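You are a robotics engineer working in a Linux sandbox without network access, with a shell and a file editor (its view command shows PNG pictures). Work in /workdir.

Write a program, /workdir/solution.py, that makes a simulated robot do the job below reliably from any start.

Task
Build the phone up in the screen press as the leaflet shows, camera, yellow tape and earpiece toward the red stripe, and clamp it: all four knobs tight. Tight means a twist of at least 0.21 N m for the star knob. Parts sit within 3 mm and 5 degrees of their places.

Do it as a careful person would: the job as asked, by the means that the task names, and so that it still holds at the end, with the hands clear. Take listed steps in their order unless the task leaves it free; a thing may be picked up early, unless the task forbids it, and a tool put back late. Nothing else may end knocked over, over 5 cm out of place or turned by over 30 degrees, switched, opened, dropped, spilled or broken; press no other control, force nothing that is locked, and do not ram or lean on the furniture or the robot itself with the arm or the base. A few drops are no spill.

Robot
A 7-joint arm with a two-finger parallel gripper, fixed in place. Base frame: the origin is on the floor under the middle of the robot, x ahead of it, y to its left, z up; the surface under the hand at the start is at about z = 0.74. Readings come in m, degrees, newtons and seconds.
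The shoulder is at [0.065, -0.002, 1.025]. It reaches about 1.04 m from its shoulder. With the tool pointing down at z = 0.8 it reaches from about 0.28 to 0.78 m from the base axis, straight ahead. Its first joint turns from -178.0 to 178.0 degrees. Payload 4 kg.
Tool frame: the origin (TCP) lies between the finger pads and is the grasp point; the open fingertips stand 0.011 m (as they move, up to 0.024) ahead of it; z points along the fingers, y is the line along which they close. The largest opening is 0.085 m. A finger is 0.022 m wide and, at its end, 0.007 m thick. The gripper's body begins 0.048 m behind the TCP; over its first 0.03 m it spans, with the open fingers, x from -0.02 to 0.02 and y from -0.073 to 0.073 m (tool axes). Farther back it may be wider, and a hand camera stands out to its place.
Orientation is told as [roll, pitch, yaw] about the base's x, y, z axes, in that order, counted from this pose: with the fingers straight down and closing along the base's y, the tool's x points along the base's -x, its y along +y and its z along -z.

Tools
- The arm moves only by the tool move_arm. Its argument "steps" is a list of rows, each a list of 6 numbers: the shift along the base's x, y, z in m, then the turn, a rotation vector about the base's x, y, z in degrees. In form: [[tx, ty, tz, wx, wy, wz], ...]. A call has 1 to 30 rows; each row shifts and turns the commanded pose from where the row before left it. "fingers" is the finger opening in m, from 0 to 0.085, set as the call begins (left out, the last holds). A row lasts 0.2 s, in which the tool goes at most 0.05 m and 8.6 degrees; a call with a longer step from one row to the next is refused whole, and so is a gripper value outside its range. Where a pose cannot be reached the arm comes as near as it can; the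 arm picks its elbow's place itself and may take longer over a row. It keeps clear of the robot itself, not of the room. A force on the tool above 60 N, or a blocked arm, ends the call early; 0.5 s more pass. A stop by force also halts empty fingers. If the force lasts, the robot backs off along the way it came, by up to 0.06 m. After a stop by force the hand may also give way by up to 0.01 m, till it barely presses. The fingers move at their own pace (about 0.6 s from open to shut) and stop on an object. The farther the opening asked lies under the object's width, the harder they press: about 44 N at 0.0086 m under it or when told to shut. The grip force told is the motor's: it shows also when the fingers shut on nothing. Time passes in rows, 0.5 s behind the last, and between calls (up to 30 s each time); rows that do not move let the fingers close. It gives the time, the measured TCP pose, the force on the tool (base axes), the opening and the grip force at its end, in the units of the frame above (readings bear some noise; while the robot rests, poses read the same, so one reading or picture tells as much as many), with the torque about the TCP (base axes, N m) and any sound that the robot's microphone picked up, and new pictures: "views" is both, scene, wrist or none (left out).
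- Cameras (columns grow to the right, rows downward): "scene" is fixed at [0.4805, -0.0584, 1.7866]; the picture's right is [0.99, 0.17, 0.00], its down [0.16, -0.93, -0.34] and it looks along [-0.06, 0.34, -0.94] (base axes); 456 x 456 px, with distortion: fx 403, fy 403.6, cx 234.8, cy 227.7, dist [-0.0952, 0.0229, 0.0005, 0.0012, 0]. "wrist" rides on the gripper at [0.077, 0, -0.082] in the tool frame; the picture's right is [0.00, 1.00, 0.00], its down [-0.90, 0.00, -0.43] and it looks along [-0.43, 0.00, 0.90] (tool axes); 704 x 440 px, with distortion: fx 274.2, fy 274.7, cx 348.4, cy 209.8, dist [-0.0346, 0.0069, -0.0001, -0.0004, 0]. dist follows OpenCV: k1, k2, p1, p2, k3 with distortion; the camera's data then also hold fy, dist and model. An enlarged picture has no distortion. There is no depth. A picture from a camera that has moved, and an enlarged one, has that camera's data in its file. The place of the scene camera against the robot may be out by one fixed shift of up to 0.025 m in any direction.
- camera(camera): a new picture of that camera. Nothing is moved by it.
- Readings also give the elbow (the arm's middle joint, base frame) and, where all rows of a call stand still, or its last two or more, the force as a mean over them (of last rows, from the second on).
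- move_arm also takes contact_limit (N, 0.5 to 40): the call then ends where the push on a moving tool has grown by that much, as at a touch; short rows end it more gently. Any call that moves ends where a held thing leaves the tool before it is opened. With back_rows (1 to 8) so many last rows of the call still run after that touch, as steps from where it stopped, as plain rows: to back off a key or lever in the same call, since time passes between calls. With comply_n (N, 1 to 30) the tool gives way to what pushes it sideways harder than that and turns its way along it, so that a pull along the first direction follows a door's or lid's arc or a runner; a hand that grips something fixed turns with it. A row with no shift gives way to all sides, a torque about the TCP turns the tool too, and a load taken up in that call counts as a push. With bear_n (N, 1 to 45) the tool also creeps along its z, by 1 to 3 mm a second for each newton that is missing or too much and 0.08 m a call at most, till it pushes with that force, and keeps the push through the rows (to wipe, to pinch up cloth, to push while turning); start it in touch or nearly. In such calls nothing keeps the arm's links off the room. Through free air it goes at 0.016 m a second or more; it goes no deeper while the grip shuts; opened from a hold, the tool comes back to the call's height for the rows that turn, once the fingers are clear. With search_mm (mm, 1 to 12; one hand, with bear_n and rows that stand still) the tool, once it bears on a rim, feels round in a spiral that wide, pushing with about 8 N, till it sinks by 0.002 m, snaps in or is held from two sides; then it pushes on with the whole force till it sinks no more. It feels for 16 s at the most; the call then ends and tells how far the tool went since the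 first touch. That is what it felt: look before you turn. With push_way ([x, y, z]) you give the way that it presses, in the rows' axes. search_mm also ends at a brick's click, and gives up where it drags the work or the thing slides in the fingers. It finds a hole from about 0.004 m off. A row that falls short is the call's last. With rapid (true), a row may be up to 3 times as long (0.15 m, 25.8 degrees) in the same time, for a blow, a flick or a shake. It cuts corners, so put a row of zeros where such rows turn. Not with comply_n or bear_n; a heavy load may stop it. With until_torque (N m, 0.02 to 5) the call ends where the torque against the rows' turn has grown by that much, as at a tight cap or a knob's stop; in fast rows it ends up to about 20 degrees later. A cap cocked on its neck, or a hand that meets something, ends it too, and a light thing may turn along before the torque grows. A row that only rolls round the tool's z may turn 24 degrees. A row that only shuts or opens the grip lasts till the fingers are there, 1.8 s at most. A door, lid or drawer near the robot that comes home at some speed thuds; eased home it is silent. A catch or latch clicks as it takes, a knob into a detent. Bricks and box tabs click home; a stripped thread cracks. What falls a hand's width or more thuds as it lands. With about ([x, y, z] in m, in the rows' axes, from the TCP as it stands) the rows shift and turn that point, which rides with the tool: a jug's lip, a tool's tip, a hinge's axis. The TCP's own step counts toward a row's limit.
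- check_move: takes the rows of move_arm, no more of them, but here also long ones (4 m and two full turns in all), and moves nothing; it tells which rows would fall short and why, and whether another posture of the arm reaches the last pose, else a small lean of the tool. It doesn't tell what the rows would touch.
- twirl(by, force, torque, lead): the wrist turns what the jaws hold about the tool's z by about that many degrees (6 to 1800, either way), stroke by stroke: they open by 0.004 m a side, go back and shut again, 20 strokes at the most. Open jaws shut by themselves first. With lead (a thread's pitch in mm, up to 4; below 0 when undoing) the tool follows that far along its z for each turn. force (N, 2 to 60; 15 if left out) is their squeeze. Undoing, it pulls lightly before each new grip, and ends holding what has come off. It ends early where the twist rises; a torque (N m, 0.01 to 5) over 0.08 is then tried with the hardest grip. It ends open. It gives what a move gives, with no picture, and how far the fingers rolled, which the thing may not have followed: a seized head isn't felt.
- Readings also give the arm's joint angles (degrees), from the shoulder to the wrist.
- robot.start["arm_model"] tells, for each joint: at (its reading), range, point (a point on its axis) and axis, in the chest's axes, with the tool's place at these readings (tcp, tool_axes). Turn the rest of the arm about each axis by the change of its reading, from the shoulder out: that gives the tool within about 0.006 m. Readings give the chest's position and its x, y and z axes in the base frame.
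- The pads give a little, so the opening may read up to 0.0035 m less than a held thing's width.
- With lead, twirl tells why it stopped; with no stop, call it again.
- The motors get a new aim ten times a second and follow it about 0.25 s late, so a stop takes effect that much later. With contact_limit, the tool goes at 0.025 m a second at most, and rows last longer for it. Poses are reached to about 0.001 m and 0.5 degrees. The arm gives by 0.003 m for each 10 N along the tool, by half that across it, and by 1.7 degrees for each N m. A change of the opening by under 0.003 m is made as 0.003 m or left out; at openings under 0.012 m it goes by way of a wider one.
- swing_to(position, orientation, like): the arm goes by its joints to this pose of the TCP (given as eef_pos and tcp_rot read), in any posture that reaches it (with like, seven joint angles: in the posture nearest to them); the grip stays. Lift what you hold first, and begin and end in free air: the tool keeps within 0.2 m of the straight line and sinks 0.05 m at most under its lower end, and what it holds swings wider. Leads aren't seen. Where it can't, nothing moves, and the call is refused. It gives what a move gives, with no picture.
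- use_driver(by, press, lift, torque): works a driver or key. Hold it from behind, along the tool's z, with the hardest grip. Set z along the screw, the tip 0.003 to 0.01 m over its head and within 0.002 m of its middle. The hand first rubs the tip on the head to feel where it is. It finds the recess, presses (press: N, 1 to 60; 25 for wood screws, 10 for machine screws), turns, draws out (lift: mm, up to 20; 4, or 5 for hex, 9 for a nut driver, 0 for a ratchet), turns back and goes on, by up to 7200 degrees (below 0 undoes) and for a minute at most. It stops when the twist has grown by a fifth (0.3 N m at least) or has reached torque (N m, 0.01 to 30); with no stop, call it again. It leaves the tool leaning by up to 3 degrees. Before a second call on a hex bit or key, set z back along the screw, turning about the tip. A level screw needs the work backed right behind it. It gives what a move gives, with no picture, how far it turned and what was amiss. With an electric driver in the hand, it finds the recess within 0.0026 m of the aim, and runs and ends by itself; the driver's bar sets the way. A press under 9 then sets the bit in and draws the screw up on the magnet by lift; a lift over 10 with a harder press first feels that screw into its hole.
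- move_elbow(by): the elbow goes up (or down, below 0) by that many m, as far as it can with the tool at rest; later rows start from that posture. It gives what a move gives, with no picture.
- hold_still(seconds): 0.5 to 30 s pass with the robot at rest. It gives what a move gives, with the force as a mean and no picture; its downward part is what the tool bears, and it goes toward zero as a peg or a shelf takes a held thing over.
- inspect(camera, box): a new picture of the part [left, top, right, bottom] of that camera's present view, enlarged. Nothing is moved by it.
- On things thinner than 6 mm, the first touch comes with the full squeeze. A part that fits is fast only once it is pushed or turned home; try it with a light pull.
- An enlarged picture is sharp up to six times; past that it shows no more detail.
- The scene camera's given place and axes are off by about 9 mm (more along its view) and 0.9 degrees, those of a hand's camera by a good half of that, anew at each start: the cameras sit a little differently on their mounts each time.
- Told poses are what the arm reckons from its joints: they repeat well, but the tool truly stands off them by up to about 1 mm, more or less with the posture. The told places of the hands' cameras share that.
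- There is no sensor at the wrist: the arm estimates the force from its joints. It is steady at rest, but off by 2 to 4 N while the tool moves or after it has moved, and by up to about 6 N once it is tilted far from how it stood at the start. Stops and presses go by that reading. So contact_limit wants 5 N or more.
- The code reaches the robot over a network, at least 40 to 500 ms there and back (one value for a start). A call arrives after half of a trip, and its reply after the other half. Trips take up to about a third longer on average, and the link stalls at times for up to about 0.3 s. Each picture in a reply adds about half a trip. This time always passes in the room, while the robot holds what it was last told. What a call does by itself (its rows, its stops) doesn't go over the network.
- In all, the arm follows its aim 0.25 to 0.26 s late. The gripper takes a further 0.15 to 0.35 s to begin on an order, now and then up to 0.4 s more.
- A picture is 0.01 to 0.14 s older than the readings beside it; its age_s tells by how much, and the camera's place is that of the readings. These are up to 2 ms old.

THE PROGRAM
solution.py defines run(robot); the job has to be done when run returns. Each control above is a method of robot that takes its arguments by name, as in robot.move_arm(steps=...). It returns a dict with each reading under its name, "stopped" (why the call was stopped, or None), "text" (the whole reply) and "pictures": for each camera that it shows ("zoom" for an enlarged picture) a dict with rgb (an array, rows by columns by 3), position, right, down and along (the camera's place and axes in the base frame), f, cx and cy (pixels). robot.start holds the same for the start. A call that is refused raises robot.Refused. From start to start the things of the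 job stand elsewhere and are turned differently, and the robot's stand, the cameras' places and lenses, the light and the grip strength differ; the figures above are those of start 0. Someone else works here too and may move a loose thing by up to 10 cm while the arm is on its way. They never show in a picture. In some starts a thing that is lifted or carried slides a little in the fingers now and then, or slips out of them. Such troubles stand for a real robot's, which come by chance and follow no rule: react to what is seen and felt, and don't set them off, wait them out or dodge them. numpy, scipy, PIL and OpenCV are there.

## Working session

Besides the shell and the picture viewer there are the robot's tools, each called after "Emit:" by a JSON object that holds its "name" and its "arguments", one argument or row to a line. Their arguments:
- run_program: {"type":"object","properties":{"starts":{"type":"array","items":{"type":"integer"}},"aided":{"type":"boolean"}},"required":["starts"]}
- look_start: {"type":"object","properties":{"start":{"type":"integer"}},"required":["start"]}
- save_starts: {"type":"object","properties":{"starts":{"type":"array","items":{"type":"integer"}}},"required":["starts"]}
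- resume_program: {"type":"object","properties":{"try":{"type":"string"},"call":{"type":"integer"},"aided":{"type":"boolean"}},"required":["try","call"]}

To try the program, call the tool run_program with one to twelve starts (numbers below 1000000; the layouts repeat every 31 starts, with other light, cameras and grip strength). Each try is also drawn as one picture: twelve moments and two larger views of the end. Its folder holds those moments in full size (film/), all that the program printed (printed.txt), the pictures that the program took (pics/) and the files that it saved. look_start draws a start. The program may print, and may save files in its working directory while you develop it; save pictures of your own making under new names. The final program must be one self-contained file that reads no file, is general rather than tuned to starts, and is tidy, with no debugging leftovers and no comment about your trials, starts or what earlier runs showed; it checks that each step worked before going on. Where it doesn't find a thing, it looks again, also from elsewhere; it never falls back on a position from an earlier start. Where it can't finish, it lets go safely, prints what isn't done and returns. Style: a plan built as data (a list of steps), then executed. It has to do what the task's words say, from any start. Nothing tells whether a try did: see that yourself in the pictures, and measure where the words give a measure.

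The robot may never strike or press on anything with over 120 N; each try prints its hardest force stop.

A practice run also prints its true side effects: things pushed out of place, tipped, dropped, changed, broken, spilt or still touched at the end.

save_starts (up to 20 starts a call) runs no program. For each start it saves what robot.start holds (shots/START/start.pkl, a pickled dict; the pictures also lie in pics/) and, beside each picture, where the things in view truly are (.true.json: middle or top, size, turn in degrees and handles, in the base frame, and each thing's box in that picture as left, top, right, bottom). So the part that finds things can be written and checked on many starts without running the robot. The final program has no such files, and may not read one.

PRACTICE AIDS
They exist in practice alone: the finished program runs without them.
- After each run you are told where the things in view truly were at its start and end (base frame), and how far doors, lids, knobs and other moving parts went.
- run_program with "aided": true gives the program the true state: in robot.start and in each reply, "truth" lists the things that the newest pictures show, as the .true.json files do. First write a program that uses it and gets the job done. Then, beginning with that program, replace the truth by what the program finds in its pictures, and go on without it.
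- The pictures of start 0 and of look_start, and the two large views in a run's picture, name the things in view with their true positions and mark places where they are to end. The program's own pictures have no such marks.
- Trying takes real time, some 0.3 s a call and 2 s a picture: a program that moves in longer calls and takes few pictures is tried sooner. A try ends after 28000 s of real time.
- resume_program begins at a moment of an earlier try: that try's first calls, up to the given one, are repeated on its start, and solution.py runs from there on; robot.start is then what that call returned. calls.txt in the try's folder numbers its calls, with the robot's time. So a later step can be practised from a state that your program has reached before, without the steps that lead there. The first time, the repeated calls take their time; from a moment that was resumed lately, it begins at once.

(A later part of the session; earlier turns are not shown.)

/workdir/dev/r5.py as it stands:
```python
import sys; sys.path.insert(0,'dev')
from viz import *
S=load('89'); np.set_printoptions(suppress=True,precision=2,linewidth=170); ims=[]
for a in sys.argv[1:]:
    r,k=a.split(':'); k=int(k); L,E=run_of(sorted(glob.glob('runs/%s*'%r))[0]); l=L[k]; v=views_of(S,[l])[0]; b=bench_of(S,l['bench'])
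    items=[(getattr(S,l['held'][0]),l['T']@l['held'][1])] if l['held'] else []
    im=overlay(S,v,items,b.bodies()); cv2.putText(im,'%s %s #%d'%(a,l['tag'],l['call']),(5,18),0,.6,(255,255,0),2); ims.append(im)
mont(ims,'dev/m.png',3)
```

```bash
cd /workdir; grep -v '^$' runs/038_start12/printed.txt | sed -n '/STRESS drop BOARD/,$p' | grep -v -E 'sight|settle' | cut -c1-200 | head -44; python3 dev/r5.py 038_start12:119 038_start12:121 038_start12:124 038_start12:130 038_start12:131 038_start12:133
```

```text
STRESS drop BOARD #468 u 1.30 [-3.7 -0.2 33.1] yaw 0.2 tilt 0.2
 let_go #470 [-3.9 -0.2 33.2] yaw 0.2 tilt 0.2 F [-1.6  1.2  1.1]
 look_after #473 p118 
logic board: stress; trying again
 examine_flat #482 p121 BOARD True [329.7 362.2 760.8] yaw -43.9 tilt 0.5 0.93
 choose #482 p121 none
   #487 move_arm {'contact_limit': 5} -> stopped in row 10: the force on the tool changed by as much as was asked; the commanded pose now lies on the row's line, as far along as the tool got [330.  36
   #488 move_arm {'bear_n': 6} -> None [312.2 382.1 787.4] F [2.2, -1.3, 5.4] M [-0.26, -0.07, -0.01] op 0.0  
 look_after #489 p121 
 dislodge #489 p121 
 examine_flat #498 p124 BOARD True [314.6 377.9 760.6] yaw -45.3 tilt 0.8 0.00
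 choose #498 p124 none
   #503 move_arm {'contact_limit': 5} -> stopped in row 11: the force on the tool changed by as much as was asked; the commanded pose now lies on the row's line, as far along as the tool got [315.2 37
   #504 move_arm {'bear_n': 6} -> None [335.1 359.9 787.5] F [-4.3, 1.3, 6.8] M [-0.42, -0.48, 0.02] op 0.0  
 look_after #505 p124 
 dislodge #505 p124 
 examine_flat #514 p127 BOARD True [331.5 362.  760.9] yaw -45.1 tilt 1.1 0.42
 choose #514 p127 none
   #519 move_arm {'contact_limit': 5} -> stopped in row 10: the force on the tool changed by as much as was asked; the commanded pose now lies on the row's line, as far along as the tool got [331.9 36
   #520 move_arm {'bear_n': 6} -> None [314.  382.  787.4] F [0.9, -2.2, 5.3] M [0.07, -0.16, -0.09] op 0.0  
 look_after #521 p127 
 dislodge #521 p127 
 examine_flat #533 p131 BOARD True [315.2 378.6 760.6] yaw -45.0 tilt 1.3 0.00
 choose #533 p131 none
   #538 move_arm {'contact_limit': 5} -> stopped in row 11: the force on the tool changed by as much as was asked; the commanded pose now lies on the row's line, as far along as the tool got [315.7 37
   #539 move_arm {'bear_n': 6} -> None [338.8 367.1 787.8] F [-6.6, 2.0, 6.0] M [-0.39, -0.38, -0.06] op 0.0  
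 look_after #540 p131 
 dislodge #540 p131 
 examine_flat #549 p134 BOARD True [339.  364.1 756.1] yaw -44.9 tilt 0.0 0.57
 choose #549 p134 none
logic board: the hand has no room at the part; trying again
 examine_flat #562 p139 BOARD False [418.6 349.8 756.1] yaw -152.0 tilt 0.0 0.00
 examine_flat #575 p144 BOARD False [424.2 441.6 756.1] yaw -55.0 tilt 0.0 0.02
 examine_flat #588 p149 BOARD False [419.  343.  756.1] yaw -152.0 tilt 0.0 0.00
 examine_flat #601 p154 BOARD False [400.3 136.7 756.1] yaw -107.5 tilt 0.0 0.00
 examine_flat #614 p159 BOARD False [308.7 185.8 756.1] yaw 17.0 tilt 0.0 0.02
 examine_flat #627 p164 BOARD False [322.3 449.8 756.1] yaw -118.0 tilt 0.0 0.00
logic board: no place to look from; trying again
logic board: no place to look from; trying again
logic board: no place to look from; trying again
logic board: no place to look from; trying again
logic board: no place to look from; trying again
logic board: no place to look from; trying again
logic board: no place to look from; trying again
```

View /workdir/dev/m.png

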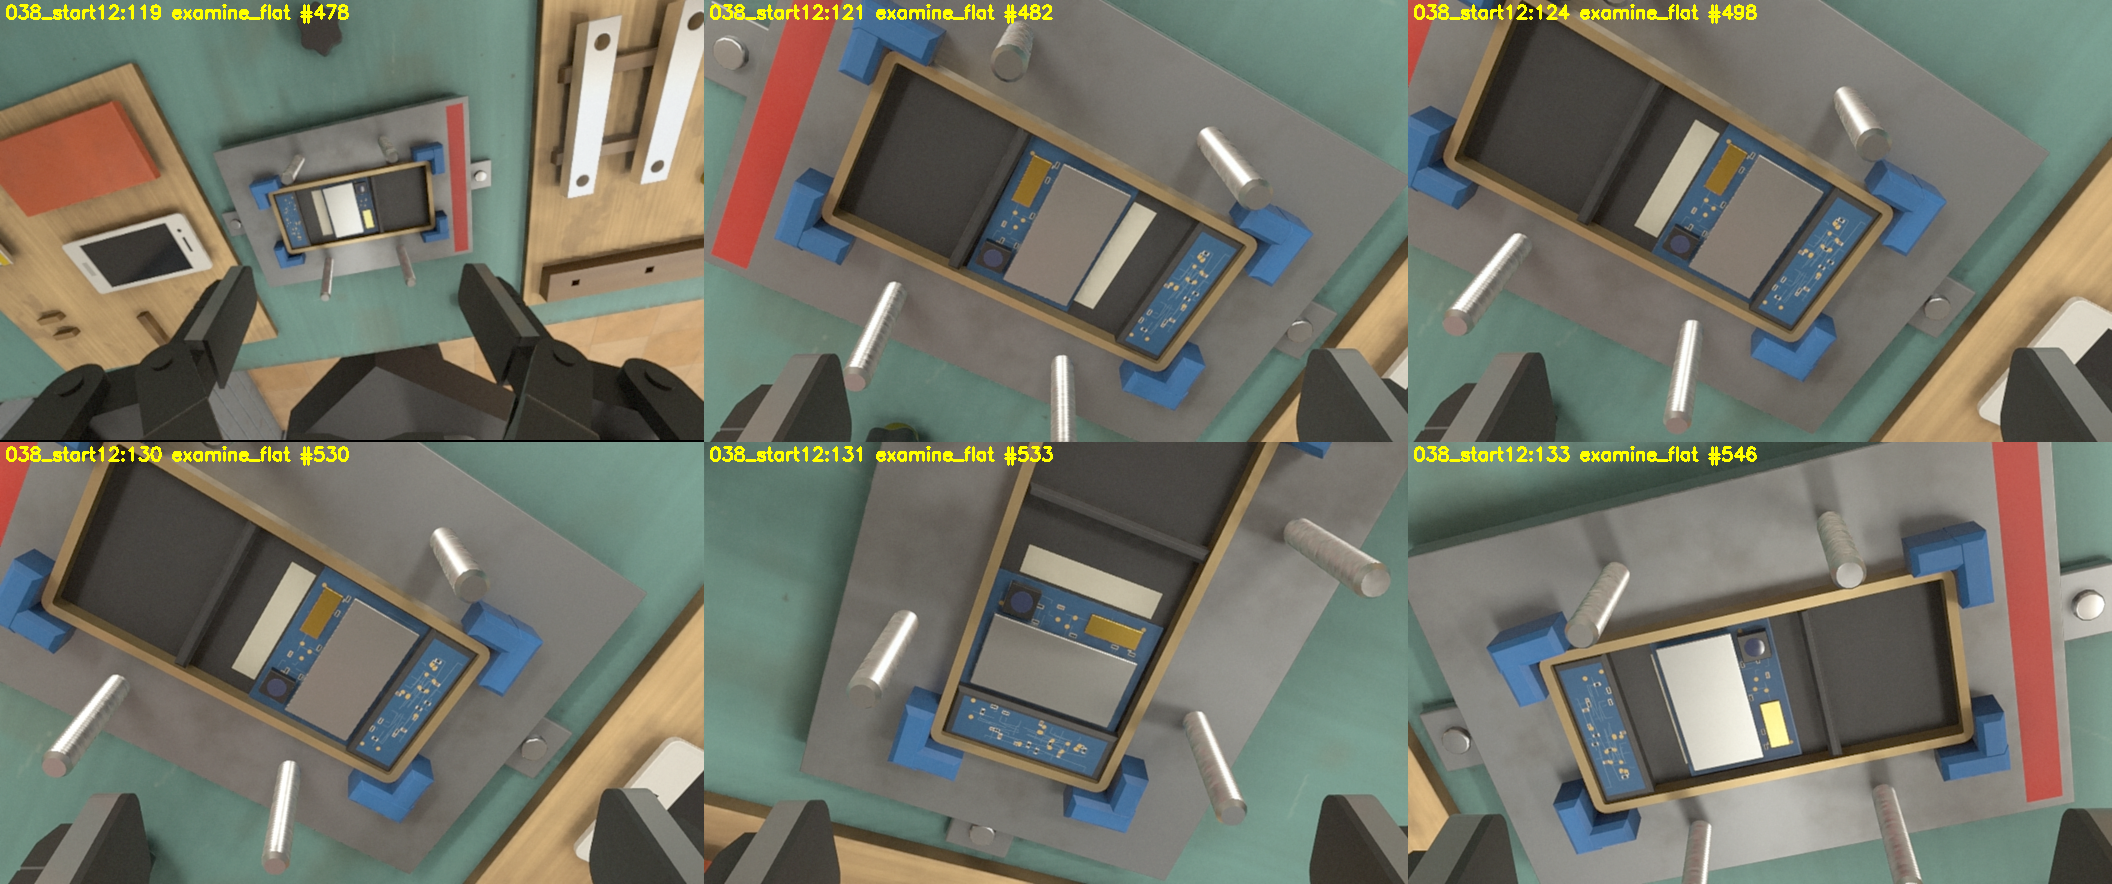

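```bash
cd /workdir && wc -l src/*.py && cat dev/build.sh && ls runs | tail -20
```

```text
    34 src/00_head.py
   142 src/10_geometry.py
   304 src/20_vision.py
    92 src/25_chart.py
   117 src/30_models.py
   100 src/40_hand.py
   171 src/45_recognise.py
   187 src/50_arm.py
    80 src/55_grips.py
    71 src/58_plan.py
   233 src/60_bench.py
   153 src/65_move.py
   114 src/70_find.py
   142 src/75_choose.py
   411 src/80_work.py
    10 src/90_run.py
  2361 total
#!/bin/bash
cd /workdir; cat src/*.py "$@" > solution.py; python3 -m py_compile solution.py && wc -l solution.py
031_start8
031_start9
032_start5
033_start5
034_start0
034_start1
034_start13
034_start3
034_start4
034_start7
035_start4
036_start4
037_start4
038_start10
038_start11
038_start12
038_start14
038_start15
038_start16
039_start14
```

```bash
cd /workdir && cat src/00_head.py src/10_geometry.py src/20_vision.py
```

```text
"""Build the phone up in the screen press and clamp it.

The job is a list of steps (PLAN). Every step finds its part with the hand camera, fits a
model of it to the pictures, grips it, measures how it sits in the fingers, sets it in and
looks at the result. Lengths are in metres and angles in degrees; shapes are given in mm.
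"""
from collections import Counter
from dataclasses import dataclass, field, replace
from functools import lru_cache
from itertools import product

import cv2
import numpy as np
from scipy.optimize import least_squares
from scipy.spatial import ConvexHull
from scipy.spatial.transform import Rotation

MM = 0.001
X, Y, Z = np.eye(3)
TABLE_LEVEL, REACH = 0.74, 0.98


class Trouble(Exception):
    """A step did not work out."""


class Slip(Trouble):
    """The part has left the fingers."""


class Lost(Trouble):
    """A part is not found anywhere."""


# ---------------------------------------------------------------- geometry

def unit(v):
    v = np.asarray(v, float)
    return v / np.maximum(np.linalg.norm(v, axis=-1, keepdims=True), 1e-12)


def turn(axis, degrees):
    return cv2.Rodrigues(unit(axis) * np.radians(degrees))[0]


def rotvec(R):
    return Rotation.from_matrix(R).as_rotvec()


def pose(R=np.eye(3), p=(0, 0, 0)):
    T = np.eye(4)
    T[:3, :3], T[:3, 3] = R, p
    return T


def flat(x, y, z=0.0, yaw=0.0):
    return pose(turn(Z, yaw), (x, y, z))


def inv(T):
    return pose(T[:3, :3].T, -T[:3, :3].T @ T[:3, 3])


def apply(T, points):
    return np.asarray(points, float) @ T[:3, :3].T + T[:3, 3]


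def shifted(T, by):
    return pose(T[:3, :3], T[:3, 3] + by)


def nudged(T, d):
    """T after a shift d[:3] and a turn d[3:] (radians) about its own origin, in outer axes."""
    return pose(cv2.Rodrigues(np.array(d[3:], float))[0] @ T[:3, :3], T[:3, 3] + d[:3])


def difference(A, B):
    """The d for which nudged(B, d) is A."""
    return np.r_[A[:3, 3] - B[:3, 3], rotvec(A[:3, :3] @ B[:3, :3].T)]


def apart(A, B):
    d = difference(A, B)
    return np.linalg.norm(d[:3]), np.degrees(np.linalg.norm(d[3:]))


def gap(a, b):
    """The distance between two points as seen from above."""
    return np.hypot(a[0] - b[0], a[1] - b[1])


def angle(a, b):
    return np.degrees(np.arccos(np.clip(unit(a) @ unit(b), -1, 1)))


def heading(v):
    return np.degrees(np.arctan2(v[1], v[0]))


def aligning(a, b):
    """The least turn that brings direction a to direction b."""
    axis = np.cross(a, b)
    if np.linalg.norm(axis) < 1e-9:
        axis = np.cross(a, X if abs(unit(a)[0]) < 0.9 else Y)
    return turn(axis, angle(a, b))


def levelled(T):
    return pose(aligning(T[:3, 2], Z) @ T[:3, :3], T[:3, 3])


def rect(x0, x1, y0, y1, z):
    return np.array([[x0, y0, z], [x1, y0, z], [x1, y1, z], [x0, y1, z]], float) * MM


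def circle(x, y, radius, z, n=32):
    a = np.arange(n) * 2 * np.pi / n
    return np.c_[x + radius * np.cos(a), y + radius * np.sin(a), np.full(n, z)] * MM


def rounded(half_x, half_y, radius, z):
    a = np.radians(np.linspace(0, 90, 5))
    corners = [(1, 1), (-1, 1), (-1, -1), (1, -1)]
    return np.vstack([np.c_[sx * (half_x - radius) + radius * np.cos(a + k * np.pi / 2),
                            sy * (half_y - radius) + radius * np.sin(a + k * np.pi / 2),
                            np.full(5, z)] for k, (sx, sy) in enumerate(corners)]) * MM


class Solid:
    """A convex body, given by rings of corner points; `tint` is the channel it stands out in."""

    def __init__(self, *rings, tint=None):
        self.points, self.tint = np.vstack(rings), tint
        self.planes = np.unique(ConvexHull(self.points).equations.round(7), axis=0)

    def hides(self, eye, points, margin=-0.12 * MM):
        """Which points lie behind the body or in it, as seen from the eye."""
        start = self.planes[:, :3] @ eye + self.planes[:, 3] - margin
        slope = (points - eye) @ self.planes[:, :3].T
        slope[np.abs(slope) < 1e-12] = 1e-12
        t = -start / slope
        enter = np.where(slope < 0, t, 0).max(1)
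        leave = np.where(slope > 0, t, 1).min(1)
        return np.maximum(enter, 0) < np.minimum(leave, 1)


def block(x0, x1, y0, y1, z0, z1, tint=None):
    return Solid(rect(x0, x1, y0, y1, z0), rect(x0, x1, y0, y1, z1), tint=tint)


def cylinder(x, y, radius, z0, z1, tint=None, n=32):
    return Solid(circle(x, y, radius, z0, n), circle(x, y, radius, z1, n), tint=tint)


@dataclass
class Mark:
    """A flat patch, counter-clockwise about its face's normal, that stands out in a channel."""
    ring: np.ndarray
    tint: str
    sides: tuple = None


@dataclass(eq=False)
class Shape:
    """A thing's model. `pattern` lists the patches of paint that it shows from above."""
    solids: list
    marks: list = field(default_factory=list)
    pitch: float = 1.5 * MM
    pattern: list = None

    def __post_init__(self):
        self.points = np.vstack([s.points for s in self.solids])
        self.middle = (self.points.min(0) + self.points.max(0)) / 2
        self.radius = np.linalg.norm(self.points - self.middle, axis=1).max()


# ---------------------------------------------------------------- pictures

def _ratio(a, b):
    return (a - b) / (a + b + 16)


CHANNELS = {
    'light': lambda r, g, b: np.log(r + g + b + 40) / 3,
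    'dark': lambda r, g, b: -np.log(r + g + b + 40) / 3,
    'blue': lambda r, g, b: _ratio(b, 0.75 * g + 0.25 * r),
    'yellow': lambda r, g, b: _ratio(np.minimum(g, 1.2 * r), b),
    'red': lambda r, g, b: _ratio(r, g),
    'warm': lambda r, g, b: _ratio(r, b),
    'grey': lambda r, g, b: -np.hypot(r - 1.06 * g, b - 0.96 * g) / (r + g + 16),
}


class View:
    """A picture with its camera. `mount` corrects the told camera pose, in the camera's axes."""

    def __init__(self, picture, mount=np.eye(4), hand=()):
        self.rgb = picture['rgb']
        self.size = np.array(self.rgb.shape[1::-1])
        axes = np.column_stack([picture['right'], picture['down'], picture['along']])
        self.told = pose(Rotation.from_matrix(axes).as_matrix(), picture['position'])
        self.T = self.told @ mount
        self.f = np.array([picture['f'], picture.get('fy', picture['f'])])
        self.c = np.array([picture['cx'], picture['cy']])
        self.dist = np.array(picture.get('dist', np.zeros(5)), float)
        self.hand = list(hand)
        self._cache = {}

    @property
    def eye(self):
        return self.T[:3, 3]

    def project(self, points):
        d = (np.asarray(points, float) - self.eye) @ self.T[:3, :3]
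        depth = np.maximum(d[..., 2], 1e-4)
        x, y = d[..., 0] / depth, d[..., 1] / depth
        if self.dist.any():
            k1, k2, p1, p2, k3 = self.dist
            r2 = np.minimum(x * x + y * y, 3.0)
            gain = 1 + r2 * (k1 + r2 * (k2 + r2 * k3))
            x, y = (x * gain + 2 * p1 * x * y + p2 * (r2 + 2 * x * x),
                    y * gain + 2 * p2 * x * y + p1 * (r2 + 2 * y * y))
        return np.stack([x, y], -1) * self.f + self.c

    def rays(self, pixels):
        pixels = (np.asarray(pixels, float).reshape(-1, 1, 2) - self.c) / self.f
        xy = cv2.undistortPoints(pixels, np.eye(3), self.dist)[:, 0]
        return unit(np.c_[xy, np.ones(len(xy))] @ self.T[:3, :3].T)

    def on_level(self, pixels, z):
        rays = self.rays(pixels)
        return self.eye + rays * (z - self.eye[2]) / np.minimum(rays[:, 2:], -1e-3)

    def scale(self, point):
        """Pixels per metre at a point."""
        return self.f[0] / max((point - self.eye) @ self.T[:3, 2], 0.01)

    def shows(self, pixels, border=0):
        return ((pixels >= border) & (pixels <= self.size - 1 - border)).all(-1)

    def smooth(self, blur):
        if ('rgb', blur) not in self._cache:
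            self._cache['rgb', blur] = cv2.GaussianBlur(self.rgb.astype(np.float32), (0, 0), blur)
        return self._cache['rgb', blur]

    def channel(self, tint, blur=0.8):
        if (tint, blur) not in self._cache:
            rgb = self.smooth(blur)
            if tint == 'any':
                colour = [CHANNELS[c](*cv2.split(rgb)) for c in ('light', 'red', 'warm')]
                self._cache[tint, blur] = np.dstack(colour)
            else:
                self._cache[tint, blur] = CHANNELS[tint](*cv2.split(rgb))
        return self._cache[tint, blur]

    def sample(self, image, pixels):
        pixels = pixels.astype(np.float32)
        return cv2.remap(image, pixels[..., 0], pixels[..., 1], cv2.INTER_LINEAR,
                         borderMode=cv2.BORDER_REPLICATE)

    def cover(self, placed, grow=0):
        """The mask of the pixels that placed solids, [(solid, pose), ...], cover."""
        mask = np.zeros(self.rgb.shape[:2], np.uint8)
        for solid, T in placed:
            pixels = np.clip(self.project(apply(T, solid.points)), -5000, 5000)
            cv2.fillConvexPoly(mask, cv2.convexHull(np.int32(np.round(pixels * 8))), 1, shift=3)
        if grow:
            mask = cv2.dilate(mask, np.ones((2 * grow + 1,) * 2, np.uint8))
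        return mask > 0


def placed(shape, T):
    return [(solid, T) for solid in shape.solids]


def along_ring(ring, pitch, sides=None):
    """Evenly spread points on a closed ring, and the ring's direction at each."""
    steps = np.roll(ring, -1, 0) - ring
    ends = np.cumsum(np.linalg.norm(steps, axis=1))
    count = max(16, int(ends[-1] / pitch))
    at = (np.arange(count) + 0.5) * ends[-1] / count
    side = np.searchsorted(ends, at)
    if sides is not None:
        at, side = at[np.isin(side, sides)], side[np.isin(side, sides)]
    way = unit(steps[side])
    return ring[side] + steps[side] - way * (ends[side] - at)[:, None], way


def edges_in_view(shape, T, view, others=()):
    """Visible points on a shape's edges: (points, pixels, outward normals, channels)."""
    eye = apply(inv(T), view.eye)
    points, ways, tints = [], [], []
    for solid in shape.solids:
        if solid.tint:
            pixels = view.project(apply(T, solid.points)).astype(np.float32)
            ring = solid.points[cv2.convexHull(pixels, clockwise=True, returnPoints=False)[:, 0]]
            if len(ring) < 3:
                continue
            p, way = along_ring(ring, shape.pitch)
            outside = p + unit(np.cross(way, eye - p)) * 0.4 * MM
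            free = np.ones(len(p), bool)
            for other in shape.solids:
                if other is not solid:
                    reach = 2.0 if other.tint == solid.tint else 1.0
                    free &= ~other.hides(eye, eye + (outside - eye) * reach, 0)
            points.append(p[free]), ways.append(way[free]), tints.append([solid.tint] * free.sum())
    for mark in shape.marks:
        normal = unit(np.cross(mark.ring, np.roll(mark.ring, -1, 0)).sum(0))
        if normal @ unit(eye - mark.ring.mean(0)) > 0.15:
            p, way = along_ring(mark.ring, shape.pitch, mark.sides)
            free = ~np.any([solid.hides(eye, p) for solid in shape.solids], 0)
            points.append(p[free]), ways.append(way[free]), tints.append([mark.tint] * free.sum())
    if not points:
        return np.zeros((0, 3)), np.zeros((0, 2)), np.zeros((0, 2)), np.zeros(0, str)
    points, ways, tints = np.vstack(points), np.vstack(ways), np.array(sum(tints, []), str)
    world = apply(T, points)
    pixels = view.project(world)
    tangent = view.project(apply(T, points + ways * 0.1 * MM)) - pixels
    keep = view.shows(pixels, 4)
    for solid, where in list(others) + view.hand:
        back = inv(where)
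        keep &= ~solid.hides(apply(back, view.eye), apply(back, world), 0.4 * MM)
    normals = unit(np.c_[-tangent[:, 1], tangent[:, 0]])
    return points[keep], pixels[keep], normals[keep], tints[keep]


def find_edges(view, pixels, normals, tints, reach):
    """For each point, the offset (pixels) to the edge along its normal and the edge's contrast."""
    step = max(0.5, reach / 14)
    blur = next((b for b in (0.7, 1.4, 2.8) if b >= step), 5.6)
    span = max(1, int(round(1.3 * blur / step)))
    half = int(np.ceil(reach / step)) + 1
    offsets = np.arange(-half - span, half + span + 1) * step
    sideways = np.c_[normals[:, 1], -normals[:, 0]] * 1.5 * blur
    line = pixels[:, None] + normals[:, None] * offsets[:, None]
    drop = np.zeros((len(pixels), 2 * half + 1))
    for tint in set(tints):
        some = tints == tint
        image = view.channel(tint.lstrip('-'), blur)
        profile = sum(view.sample(image, line[some] + k * sideways[some, None]) for k in (-1, 0, 1)) / 3
        change = profile[:, :-2 * span] - profile[:, 2 * span:]
        sign = -1 if tint.startswith('-') else 1
        drop[some] = np.linalg.norm(change, axis=2) if tint == 'any' else sign * change
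    offsets = offsets[span + 1:-span - 1]
    before, here, after = drop[:, :-2], drop[:, 1:-1], drop[:, 2:]
    peaks = np.where((here >= before) & (here > after), np.maximum(here, 0), 0)
    best = (np.sqrt(peaks) * np.exp(-0.5 * (offsets / reach) ** 2)).argmax(1)
    a, b, c = (v[np.arange(len(best)), best] for v in (before, here, after))
    fine = np.clip(0.5 * (a - c) / np.minimum(a - 2 * b + c, -1e-9), -0.5, 0.5)
    return offsets[best] + fine * step, peaks[np.arange(len(best)), best]


@dataclass
class Matches:
    """Edge points of a shape, each with the line in a picture that it was found on."""
    view: View
    points: np.ndarray
    normals: np.ndarray
    lines: np.ndarray
    weights: np.ndarray
    scale: float

    def errors(self, T):
        pixels = self.view.project(apply(T, self.points))
        return ((pixels * self.normals).sum(1) - self.lines) / self.scale


def match(shape, T, view, reach, others=()):
    points, pixels, normals, tints = edges_in_view(shape, T, view, others)
    scale = view.scale(apply(T, shape.middle))
    offsets, contrast = np.zeros((2, len(points)))
    if len(points):
        offsets, contrast = find_edges(view, pixels, normals, tints, max(reach * scale, 2.0))
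    weights = np.clip((contrast - 0.012) / 0.04, 0, 1)
    return Matches(view, points, normals, (pixels * normals).sum(1) + offsets, weights, scale)


@dataclass
class Fit:
    """A pose, and the share of the edges that bear it out: of all, and of those across the worst direction."""
    T: np.ndarray
    score: float
    worst: float = 0.0


def best_of(fits):
    return max(fits, key=lambda result: result.score)


def belief(T, shift, spin, axes=np.eye(3)):
    """A prior: pose T, within so many mm along and so many degrees about each of the axes."""
    stiff = np.zeros((6, 6))
    stiff[:3, :3] = (axes / (np.array(shift) * MM)).T
    stiff[3:, 3:] = (axes / np.radians(spin)).T
    return T, stiff


def spinning(prior):
    """The same prior, but open to any turn about the pose's own z."""
    T, stiff = prior
    axis = np.r_[0, 0, 0, T[:3, 2]]
    return T, stiff - 0.99 * np.outer(stiff @ axis, axis)


def fit(shape, T, views, reaches=(4, 2, 1, 0.5), prior=None, others=(), slack=0.0):
    """Refine a pose until the shape's edges lie on those in the pictures.

    `reaches` tell how far (mm) edges are looked for, `slack` how far (mm) a camera may stand off.
    """
    centre, stiff = prior or belief(T, (30, 30, 30), (60, 60, 60))
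    offsets = np.zeros((len(views), 3))
    known = np.diag(np.r_[np.zeros(6), np.full(offsets.size, (max(slack, 1e-3) * MM) ** -2.0)])
    known[:6, :6] = stiff.T @ stiff
    for reach in np.array(reaches) * MM:
        found = [match(shape, shifted(T, by), view, reach, others) for view, by in zip(views, offsets)]
        weights = np.concatenate([m.weights for m in found])
        source = np.concatenate([np.full(len(m.points), k) for k, m in enumerate(found)])
        pixel = np.array([1 / m.scale for m in found])[source]
        if weights.sum() < 6:
            return Fit(T, 0.0)

        def errors(T):
            return np.concatenate([m.errors(shifted(T, by)) for m, by in zip(found, offsets)])

        for tolerance in (0.6, 0.35, 0.2, 0.2):
            e = errors(T)
            J = np.column_stack([(errors(nudged(T, d)) - e) / 1e-5 for d in np.eye(6) * 1e-5])
            J = np.hstack([J] + [J[:, :3] * (source == k)[:, None] for k in range(len(views))])
            width = np.maximum(reach * tolerance, 0.6 * pixel)
            w = weights / (1 + (e / width) ** 2) ** 2 / (0.25 * MM + pixel + 0.3 * reach) ** 2
            now = np.r_[difference(T, centre), offsets.ravel()]
            d = -np.linalg.solve(J.T @ (J * w[:, None]) + known, J.T @ (w * e) + known @ now)
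            T, offsets = nudged(T, d[:6]), offsets + d[6:].reshape(-1, 3)
    good = (np.abs(errors(T)) < 0.12 * MM + 0.7 * pixel) & (weights > 0.15)
    across, spare = J[:, :3], 3 * np.eye(3)
    shares = np.linalg.solve(across.T @ across + spare, across[good].T @ across[good] + spare * good.mean())
    return Fit(T, good.mean(), np.linalg.eigvals(shares).real.min())


def slide(shape, T, views, spread, others=(), axes=(X, Y)):
    """Shift a pose by up to `spread` mm along two axes, to where its edges meet the most contrast."""
    step = max(0.8, spread / 12) * MM
    ticks = np.arange(-spread * MM, spread * MM + step / 2, step)
    shifts = np.array(list(product(ticks, ticks))) @ np.array(axes)
    total, count = np.zeros(len(shifts)), 0
    for view in views:
        points, pixels, normals, tints = edges_in_view(shape, T, view, others)
        span = 0.6 * step * view.scale(apply(T, shape.middle))
        blur = next((b for b in (0.7, 1.4, 2.8) if b >= 0.6 * span), 5.6)
        for tint in set(tints):
            some = np.flatnonzero(tints == tint)[::2]
            line = view.project(apply(T, points[some]) + shifts[:, None])
            image = view.channel(tint.lstrip('-'), blur)
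            change = view.sample(image, line - normals[some] * span) - view.sample(image, line + normals[some] * span)
            change = np.linalg.norm(change, axis=2) if tint == 'any' else -change if tint[0] == '-' else change
            total += np.sqrt(np.clip((change - 0.008) / 0.06, 0, 1)).sum(1)
            count += len(some)
    return Fit(shifted(T, shifts[total.argmax()]), total.max() / max(count, 1))


def locate(shape, T, views, spread, prior, others=(), yaws=(0,), axes=(X, Y)):
    """Fit a shape that lies within `spread` mm of a pose."""
    first = best_of(slide(shape, T @ flat(0, 0, 0, yaw), views, spread, others, axes) for yaw in yaws)
    reaches = [reach for reach in (3, 1.5) if reach < spread / 3] + [1.2, 0.7, 0.4]
    return fit(shape, first.T, views, reaches, prior, others, 0.4 if len(views) > 1 else 0)


def hunt(shape, guesses, views, spread, others):
    """Fits of a flat shape that lies near one of many poses, at any tilt: first to one picture, then to all."""
    starts = []
    for result in sorted((slide(shape, T, views[:1], spread, others) for T in guesses), key=lambda f: -f.score):
        if len(starts) < 8 and all(np.greater(apart(result.T, T), (7 * MM, 5)).any() for T in starts):
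            starts.append(result.T)
    for T in starts:
        T = fit(shape, T, views[:1], (4, 3, 2, 1), belief(T, (10, 10, 5), (12, 12, 8)), others).T
        ray = unit(views[0].eye - T[:3, 3])
        T = slide(shape, T, views[1:], 15, others, (ray, 0.1 * np.cross(ray, X))).T
        yield fit(shape, T, views, (4, 2.5, 1.5, 1, 0.5), belief(T, (5, 5, 5), (12, 12, 5)), others, 0.4)
```

```bash
cd /workdir && cat src/25_chart.py src/30_models.py src/40_hand.py
```

```text
PAINTS = ('table', 'wood', 'blue', 'yellow', 'red', 'plain', 'white', 'black', 'dim')


def disc(size):
    return cv2.getStructuringElement(cv2.MORPH_ELLIPSE, (int(size) | 1,) * 2)


@lru_cache(maxsize=8)
def paints(view, blur=0.7):
    """For each pixel, how well it fits each of the PAINTS, from 0 to 1. Dim is darker than all around it."""
    r, g, b = cv2.split(view.smooth(blur) + 6)
    red, blue, light = np.log(r / g), np.log(b / g), np.log(r + g + b)

    def above(value, low, high):
        return np.clip((value - low) / (high - low), 0, 1)

    shares = {'blue': above(blue, 0.1, 0.22) * above(-red, 0.0, 0.15),
              'yellow': above(-blue - 2 * red, 0.2, 0.4) * above(red, -0.15, -0.05) * above(-blue, 0.25, 0.4),
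              'red': above(red + 0.5 * blue, 0.25, 0.4)}
    rest = 1 - np.maximum.reduce(list(shares.values()))
    shares['table'] = rest * above(-red, 0.08, 0.18)
    shares['wood'] = rest * above(red - blue, 0.28, 0.42) * above(red, 0.0, 0.1)
    ground = light[np.maximum(shares['table'], shares['wood']) > 0.9]
    light = light - np.median(ground if len(ground) > 100 else light)
    shares['black'] = above(-light, 0.55, 0.9) * rest
    shares['plain'] = np.maximum(rest - shares['table'] - shares['wood'], shares['black'])
    shares['white'] = shares['plain'] * above(light, -0.1, 0.2)
    cell = 2 * MM * view.scale(view.on_level([view.size / 2], TABLE_LEVEL)[0])
    coarse = cv2.resize(light, None, fx=1 / cell, fy=1 / cell, interpolation=cv2.INTER_AREA)
    around = cv2.morphologyEx(coarse, cv2.MORPH_CLOSE, disc(25))
    shares['dim'] = shares['plain'] * above(cv2.resize(around, light.shape[::-1]) - light, 0.1, 0.3)
    return np.dstack([shares[name] for name in PAINTS])


class Chart:
    """The paints in some views, laid out as seen from above on the level of `middle`."""

    def __init__(self, views, middle, half, cell=2 * MM, screens=()):
        ticks = np.arange(-half, half, cell)
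        self.cell, self.points = cell, middle + np.stack(np.meshgrid(ticks, ticks, [0.0]), -1)[:, :, 0]
        total = np.zeros(self.points.shape[:2] + (len(PAINTS),), np.float32)
        weight = np.zeros(self.points.shape[:2], np.float32)
        for view in views:
            pixels, rays = view.project(self.points), unit(self.points - view.eye)
            hidden = view.cover(view.hand, 5).astype(np.float32)
            seen = view.shows(pixels, 2) & (view.sample(hidden, pixels) == 0) & (rays @ view.T[:3, 2] > 0.4)
            for solid, T in screens:
                seen[seen] = ~solid.hides(apply(inv(T), view.eye), apply(inv(T), self.points[seen]), 4 * MM)
            w = np.float32(seen * rays[..., 2] ** 20)
            shares = paints(view)
            total += np.dstack([view.sample(shares[..., k:k + 4], pixels) for k in (0, 4, 8)]) * w[..., None]
            weight += w
        self.seen = weight > 1e-9
        self.shares = dict(zip(PAINTS, np.moveaxis(total / np.maximum(weight, 1e-9)[..., None], 2, 0)))
        self.shares['ground'] = np.minimum(self.shares['table'] + self.shares['wood'], 1)

    def inside(self, T, half_x, half_y):
        """Which cells lie in a rectangle (mm) about a pose."""
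        return (np.abs(apply(inv(T), self.points)[..., :2]) < np.array([half_x, half_y]) * MM).all(-1)

    def find(self, pattern, allowed, step=4):
        """The pose that best fits a pattern of (paint, x0, x1, y0, y1) patches, and its score."""
        rows, columns = np.nonzero(allowed & (self.shares[pattern[0][0]] > 0.3))
        if not len(rows):
            return np.eye(4), 0.0
        pad = int(max(np.abs(patch[1:]).max() for patch in pattern) * 1.5 * MM / self.cell) + 2
        width = allowed.shape[1] + 2 * pad
        cells = (rows + pad) * width + columns + pad
        maps = {patch[0]: np.pad(cv2.GaussianBlur(self.shares[patch[0]], (0, 0), 1), pad).ravel()
                for patch in pattern}
        spots = [np.stack(np.meshgrid(np.linspace(x0, x1, int(np.clip((x1 - x0) / 6, 1, 5)) + 1),
                                      np.linspace(y0, y1, int(np.clip((y1 - y0) / 6, 1, 5)) + 1)), -1).reshape(-1, 2)
                 for _, x0, x1, y0, y1 in pattern]
        first = spots[0].mean(0)

        def search(cells, yaws):
            best = 0.0, cells[0], 0.0
            for yaw in yaws:
                R, score = turn(Z, yaw)[:2, :2], 1.0
                for patch, points in zip(pattern, spots):
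                    offsets = np.int64(np.round((points - first) @ R.T * MM / self.cell)) @ [1, width]
                    score = score * (0.1 + 0.9 * maps[patch[0]].take(cells[:, None] + offsets, mode='clip').mean(1))
                best = max(best, (score.max(), cells[score.argmax()], yaw))
            return best

        _, cell, yaw = search(cells[::1 + len(cells) // 3000], np.arange(-180, 180, step))
        near = np.hypot(cells // width - cell // width, cells % width - cell % width) < 10
        score, cell, yaw = search(cells[near], yaw + np.arange(-2 * step, 2 * step, 0.5))
        T = flat(*self.points[cell // width - pad, cell % width - pad], yaw) @ flat(*-first * MM)
        return T, score ** (1 / len(pattern))


# ---------------------------------------------------------------- the things, in mm

CORNERS = ((-1, -1), (1, -1), (1, 1), (-1, 1))
HOLES = [(65.5 * a, 32.5 * b) for a, b in CORNERS]
STUDS = [(32.0 * a, 47.0 * b) for a, b in CORNERS]
STUD_TOP, PRESS_HEIGHT, WOOD_HEIGHT, REST_HEIGHT = 47.5, 18.0, 8.0, 16.0

# The press has its origin in the middle of its top, and x toward the red stripe.
PRESS = Shape(
    [block(-95, 95, -66, 66, -PRESS_HEIGHT, 0)]
    + [block(x - 10, x + 10, -12, 12, -PRESS_HEIGHT, -9) for x in (-105, 105)]
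    + [cylinder(x, y, 4, 0, STUD_TOP - 1, n=12) for x, y in STUDS],
    [Mark(rect(x - 3.2, x + 3.2, y - 3.2, y + 3.2, 0), 'dark') for x, y in HOLES]
    + [Mark(rect(79, 91, -62, 62, 0.1), 'red'), Mark(rect(-95, 95, -66, 66, 0), 'any')]
    + [Mark(circle(x, y, 3.1, STUD_TOP, 16), 'any') for x, y in STUDS],
    pitch=2 * MM,
    pattern=[('red', 82, 88, -56, 56), ('plain', -88, 72, -58, 58), ('plain', 99, 110, -6, 6),
             ('ground', -88, 88, 74, 80), ('ground', -88, 88, -80, -74), ('ground', 101, 106, 20, 60)])

# The tray, the rack and the leaflet have their origin on the table.
_RIM = [('table', -130, 130, 144, 148), ('table', -130, 130, -148, -144), ('table', 144, 148, -130, 130),
        ('table', -148, -144, -130, 130), ('wood', -130, 130, 134, 136), ('wood', -130, 130, -136, -134),
        ('wood', 134, 136, -130, 130), ('wood', -136, -134, -130, 130)]
TRAY = Shape([block(-140, 140, -140, 140, 0, WOOD_HEIGHT, 'red')]
             + [block(x - 5, x + 5, y - 23, y + 23, 0, REST_HEIGHT) for x in (18, 106) for y in (-89, 2, 93)]
             + [block(-96, -72, y - 4, y + 4, 0, REST_HEIGHT) for y in (-70, -46, 40, 64)], pitch=5 * MM,
             pattern=[('wood', -30, -20, -5, 5), ('red', 10, 114, 72, 112), ('black', 25, 99, -16, 20)] + _RIM)
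RACK = Shape([block(-140, 140, -140, 140, 0, WOOD_HEIGHT, 'red'), block(-126.5, 126.5, -128, -89.5, 0, 20.5)]
             + [block(-125, -39, y - 7, y + 7, 0, REST_HEIGHT) for y in (20, 80)], pitch=5 * MM,
             pattern=[('wood', -5, 5, -5, 5), ('plain', -114, -106, 10, 90), ('plain', -58, -50, 10, 90)] + _RIM)
LEAFLET_LEAN = pose(turn(X, 50))
LEAFLET = Shape([Solid(apply(LEAFLET_LEAN, rect(-212, 212, 0, 340, 1)), rect(-212, 212, 0, 220, 0))],
                [Mark(apply(LEAFLET_LEAN, rect(-210, 210, 0, 335, 1.5)), 'grey', (0, 1, 3))], pitch=6 * MM,
                pattern=[('white', -10, 10, 5, 10), ('white', -200, -100, 5, 10), ('white', 100, 200, 5, 10),
                         ('ground', -200, -100, -12, -6), ('ground', 100, 200, -12, -6),
                         ('ground', -226, -218, 0, 8), ('ground', 218, 226, 0, 8)])


def _stop_arm(x0, x1, y0, y1):
    return Solid(rect(x0, x1, y0, y1, 0), rect(x0, x1, y0, y1, 12),
                 rect(x0 + 1.5, x1 - 1.5, y0 + 1.5, y1 - 1.5, 13.5), tint='blue')


# A corner stop has its origin at the root of its peg, and its arms along x and y.
STOP = Shape(
    [_stop_arm(-6, 15, -6, 3), _stop_arm(-6, 3, 1.5, 15),
     Solid(rect(-3, 3, -3, 3, 0), rect(-3, 3, -3, 3, -8.3), rect(-1.8, 1.8, -1.8, 1.8, -9.5), tint='blue')],
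    pitch=0.8 * MM)

# The other parts have their origin in the middle of their underside.
HOUSING = Shape(
    [block(-60, 60, -27, 27, 0, 2), block(-59, 59, 25.8, 29, 0, 8), block(-59, 59, -29, -25.8, 0, 8),
     block(58.8, 62, -26, 26, 0, 8), block(-62, -58.8, -26, 26, 0, 8),
     block(16.2, 20.4, -26, 26, 0, 6.5), block(-59, -42, -26, 26, 0, 6.9)],
    [Mark(rounded(62, 29, 4, 8), 'any'), Mark(rect(-58.8, 58.8, -25.8, 25.8, 8), 'any'),
     Mark(rect(-30.05, -21.85, -20, 20, 2.2), 'light'), Mark(rect(-4.05, 4.15, -20, 20, 2.2), 'light'),
     Mark(rect(-57.8, -43.7, -23.1, 23.1, 7.1), 'blue')], pitch=2 * MM,
    pattern=[('blue', -55, -47, -19, 19), ('plain', -38, 55, -20, 20), ('white', -27, -25, -15, 15),
             ('white', -1, 1, -15, 15)])

BOARD = Shape(
    [block(-18.5, 18.5, -25.1, 25.1, 0.2, 1.3, 'blue'), block(-16.5, 6.6, -22.1, 22.1, 1.3, 4.1),
     block(8, 16.8, 11.5, 20.3, 1.3, 4.4), block(9.3, 15.7, -20.2, -3.9, 1.3, 2.6)],
    [Mark(rect(-16.5, 6.6, -22.1, 22.1, 4.1), '-blue'), Mark(rect(8, 16.8, 11.5, 20.3, 4.4), 'any'),
     Mark(rect(9.3, 15.7, -20.2, -3.9, 2.6), 'warm')], pitch=1.2 * MM,
    pattern=[('plain', -13, 3, -18, 18), ('blue', 10, 16, 0, 8), ('ground', 23, 26, -22, 22),
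             ('ground', -26, -23, -22, 22), ('ground', -15, 15, 30, 33), ('ground', -15, 15, -33, -30)])

BATTERY = Shape(
    [Solid(rect(-28.2, 28.2, -25, 25, 0.2), rect(-28.2, 28.2, -25, 25, 4.2),
           rect(-27.8, 27.8, -24.6, 24.6, 4.55), tint='any')],
    [Mark(rect(-26.3, 19.1, -23.1, 23.1, 4.6), 'any', (0, 2, 3)),
     Mark(rect(19.1, 27.9, -24.5, 24.5, 4.6), 'yellow')],
    pattern=[('yellow', 22, 25, -20, 20), ('white', -23, 15, -20, 20), ('plain', -23, -20, -20, 20)])

SCREEN = Shape(
    [Solid(rounded(62, 29, 4, 0), rounded(62, 29, 4, 3.2), tint='any')],
    [Mark(rect(-44.3, 44.1, -24.1, 24.1, 3.3), 'dark'), Mark(rect(50.9, 53.1, -7.4, 7.4, 3.3), 'dark'),
     Mark(rect(-55.3, -49.9, -7.6, 7.6, 3.3), 'dark'), Mark(circle(52.4, 14.4, 1.7, 3.3, 16), 'dark')],
    pitch=2 * MM,
    pattern=[('black', -40, 40, -20, 20), ('white', 48, 59, -25, -12), ('white', 48, 59, 18, 25),
             ('white', -59, -48, -25, -12), ('white', -59, -48, 12, 25)])

PAD = Shape([block(-62, 62, -29, 29, 0, 8.8, 'red')], pitch=2 * MM,
            pattern=[('red', -40, 40, -24, 24), ('red', 50, 58, -25, 25), ('red', -58, -50, -25, 25)])
SQUASHED_PAD = Shape([block(-62, 62, -27.5, 27.5, 0, 8.8, 'red')], pitch=2 * MM)

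BAR = Shape(
    [block(-10, 10, -60, 60, 0, 10, 'any')],
    [Mark(rect(-10, 10, -60, 60, 10), 'any')] + [Mark(circle(0, y, 4.8, 10), 'any') for y in (-47, 47)],
    pattern=[('plain', -6, 6, -38, 38), ('plain', -6, 6, 54, 56), ('plain', -6, 6, -56, -54),
             ('ground', 16, 19, -50, 50), ('ground', -19, -16, -50, 50),
             ('ground', -6, 6, 67, 70), ('ground', -6, 6, -70, -67)])

SPACER = Shape(
    [cylinder(0, 0, 9.5, 0, 10, 'yellow')],
    [Mark(circle(0, 0, 4.6, 10), 'any'), Mark(circle(0, 0, 4.6, 0)[::-1], 'any')], pitch=0.8 * MM)


def _star(degrees, z, inset=0.0):
    a = np.radians(degrees)
    radius = 13.2 + 1.47 * np.cos(6 * a) - inset
    return np.c_[radius * np.cos(a), radius * np.sin(a), np.full(len(a), z)] * MM


def _star_piece(degrees):
    return Solid(_star(degrees, 8.5, 0.5), _star(degrees, 9), _star(degrees, 19.5), _star(degrees, 20, 0.5),
                 tint='dark')


_LOBE = np.array([-25, -12, -6, 0, 6, 12, 25])
KNOB = Shape(
    [_star_piece(np.r_[_LOBE, _LOBE + 180] + k) for k in (0, 60, 120)]
    + [_star_piece(np.r_[25:360:60, 35:360:60]), cylinder(0, 0, 7.4, 0, 8.5, 'yellow', 24)],
    [Mark(circle(0, 0, 7.4, 0)[::-1], 'any'), Mark(_star(np.arange(0, 360, 4), 20, 0.3), 'any')], pitch=0.9 * MM)


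# ---------------------------------------------------------------- the hand, and what is in its way

DOWN = np.diag([-1.0, 1.0, -1.0])


def fingertip(opening):
    """How far the fingertips stand ahead of the TCP; they move on an arc as they shut."""
    return np.sqrt(0.0575 ** 2 - (opening / 2 - 0.0057) ** 2) - 0.033


@lru_cache(maxsize=None)
def _hand_solids(opening):
    face, tip = opening / 2, fingertip(opening * MM) / MM
    solids = []
    for side in (-1, 1):
        pad = [(face, tip), (face + 7.5, tip), (face + 7.5, tip - 38), (face, tip - 38)]
        links = [(face, tip - 36), (face + 12, tip - 36), (face + 33, tip - 43), (face + 35, tip - 51),
                 (72, -68), (72, -92), (min(face, 20), -92)]
        for outline, half in ((pad, 11), (links, 19)):
            solids.append(Solid(np.array([(x, side * y, z) for y, z in outline for x in (-half, half)]) * MM))
    return solids + [block(-20, 20, -40, 40, -92, -48)]


def hand_solids(opening):
    """Finger, links, finger, links and palm, in the tool's frame."""
    return _hand_solids(round(opening / MM * 2) / 2)


WRIST = [Solid(circle(0, 0, 30, -62, 12), circle(0, 0, 44, -80, 12), circle(0, 0, 46, -320, 12)),
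         block(40, 104, -26, 26, -118, -68), block(-72, -30, -24, 24, -125, -72),
         block(30, 90, -50, 50, -175, -135)]


def skin(solid, pitch):
    """Points all over a solid's surface."""
    points = []
    for corners in solid.points[ConvexHull(solid.points).simplices]:
        n = int(np.ceil(np.linalg.norm(corners - np.roll(corners, 1, 0), axis=1).max() / pitch))
        shares = np.array([(i, j, n - i - j) for i in range(n + 1) for j in range(n + 1 - i)]) / n
        points.append(shares @ corners)
    points = np.vstack([solid.points] + points)
    keep = np.unique(np.round(points / pitch), axis=0, return_index=True)[1]
    return np.vstack([solid.points, points[keep]])


@lru_cache(maxsize=None)
def _hand_skin(opening):
    pitches = [3 * MM, 7 * MM, 3 * MM, 7 * MM, 9 * MM]
    return np.vstack([skin(s, p) for s, p in zip(_hand_solids(opening), pitches)]
                     + [skin(s, 14 * MM) for s in WRIST])


def hand_skin(opening):
    return _hand_skin(round(opening / MM))


@lru_cache(maxsize=None)
def part_skin(shape):
    return np.vstack([skin(solid, 3 * MM) for solid in shape.solids])


@dataclass
class Box:
    """An obstacle: a box about a pose, its upright edges rounded by `radius`."""
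    T: np.ndarray
    half: np.ndarray
    radius: float = 0.0

    def distance(self, points):
        over = np.abs((points - self.T[:3, 3]) @ self.T[:3, :3]) - self.half
        a, b = over[:, 0] + self.radius, over[:, 1] + self.radius
        side = np.hypot(np.maximum(a, 0), np.maximum(b, 0)) + np.minimum(np.maximum(a, b), 0) - self.radius
        up = over[:, 2]
        return np.hypot(np.maximum(side, 0), np.maximum(up, 0)) + np.minimum(np.maximum(side, up), 0)


def boxes(solids, T):
    """Obstacles for solids at a pose."""
    result = []
    for solid in solids:
        low, high = solid.points.min(0), solid.points.max(0)
        half = (high - low) / 2
        widest = np.linalg.norm(solid.points[:, :2] - (low + high)[:2] / 2, axis=1).max()
        radius = half[:2].min() if widest < 1.05 * half[:2].max() and half[:2].min() > 0.8 * widest else 0.0
        result.append(Box(T @ pose(p=(low + high) / 2), half, radius))
    return result


def clearance(points, obstacles, enough=0.02):
    """The least distance from the points to the obstacles, up to `enough`."""
    low, high, least = points.min(0), points.max(0), enough
    for box in obstacles:
        span = np.abs(box.T[:3, :3]) @ box.half + max(least, 0)
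        a, b = box.T[:3, 3] - span, box.T[:3, 3] + span
        if (a < high).all() and (b > low).all():
            near = points[points[:, 2] < b[2]]
            least = min(least, box.distance(near).min())
    return least
```

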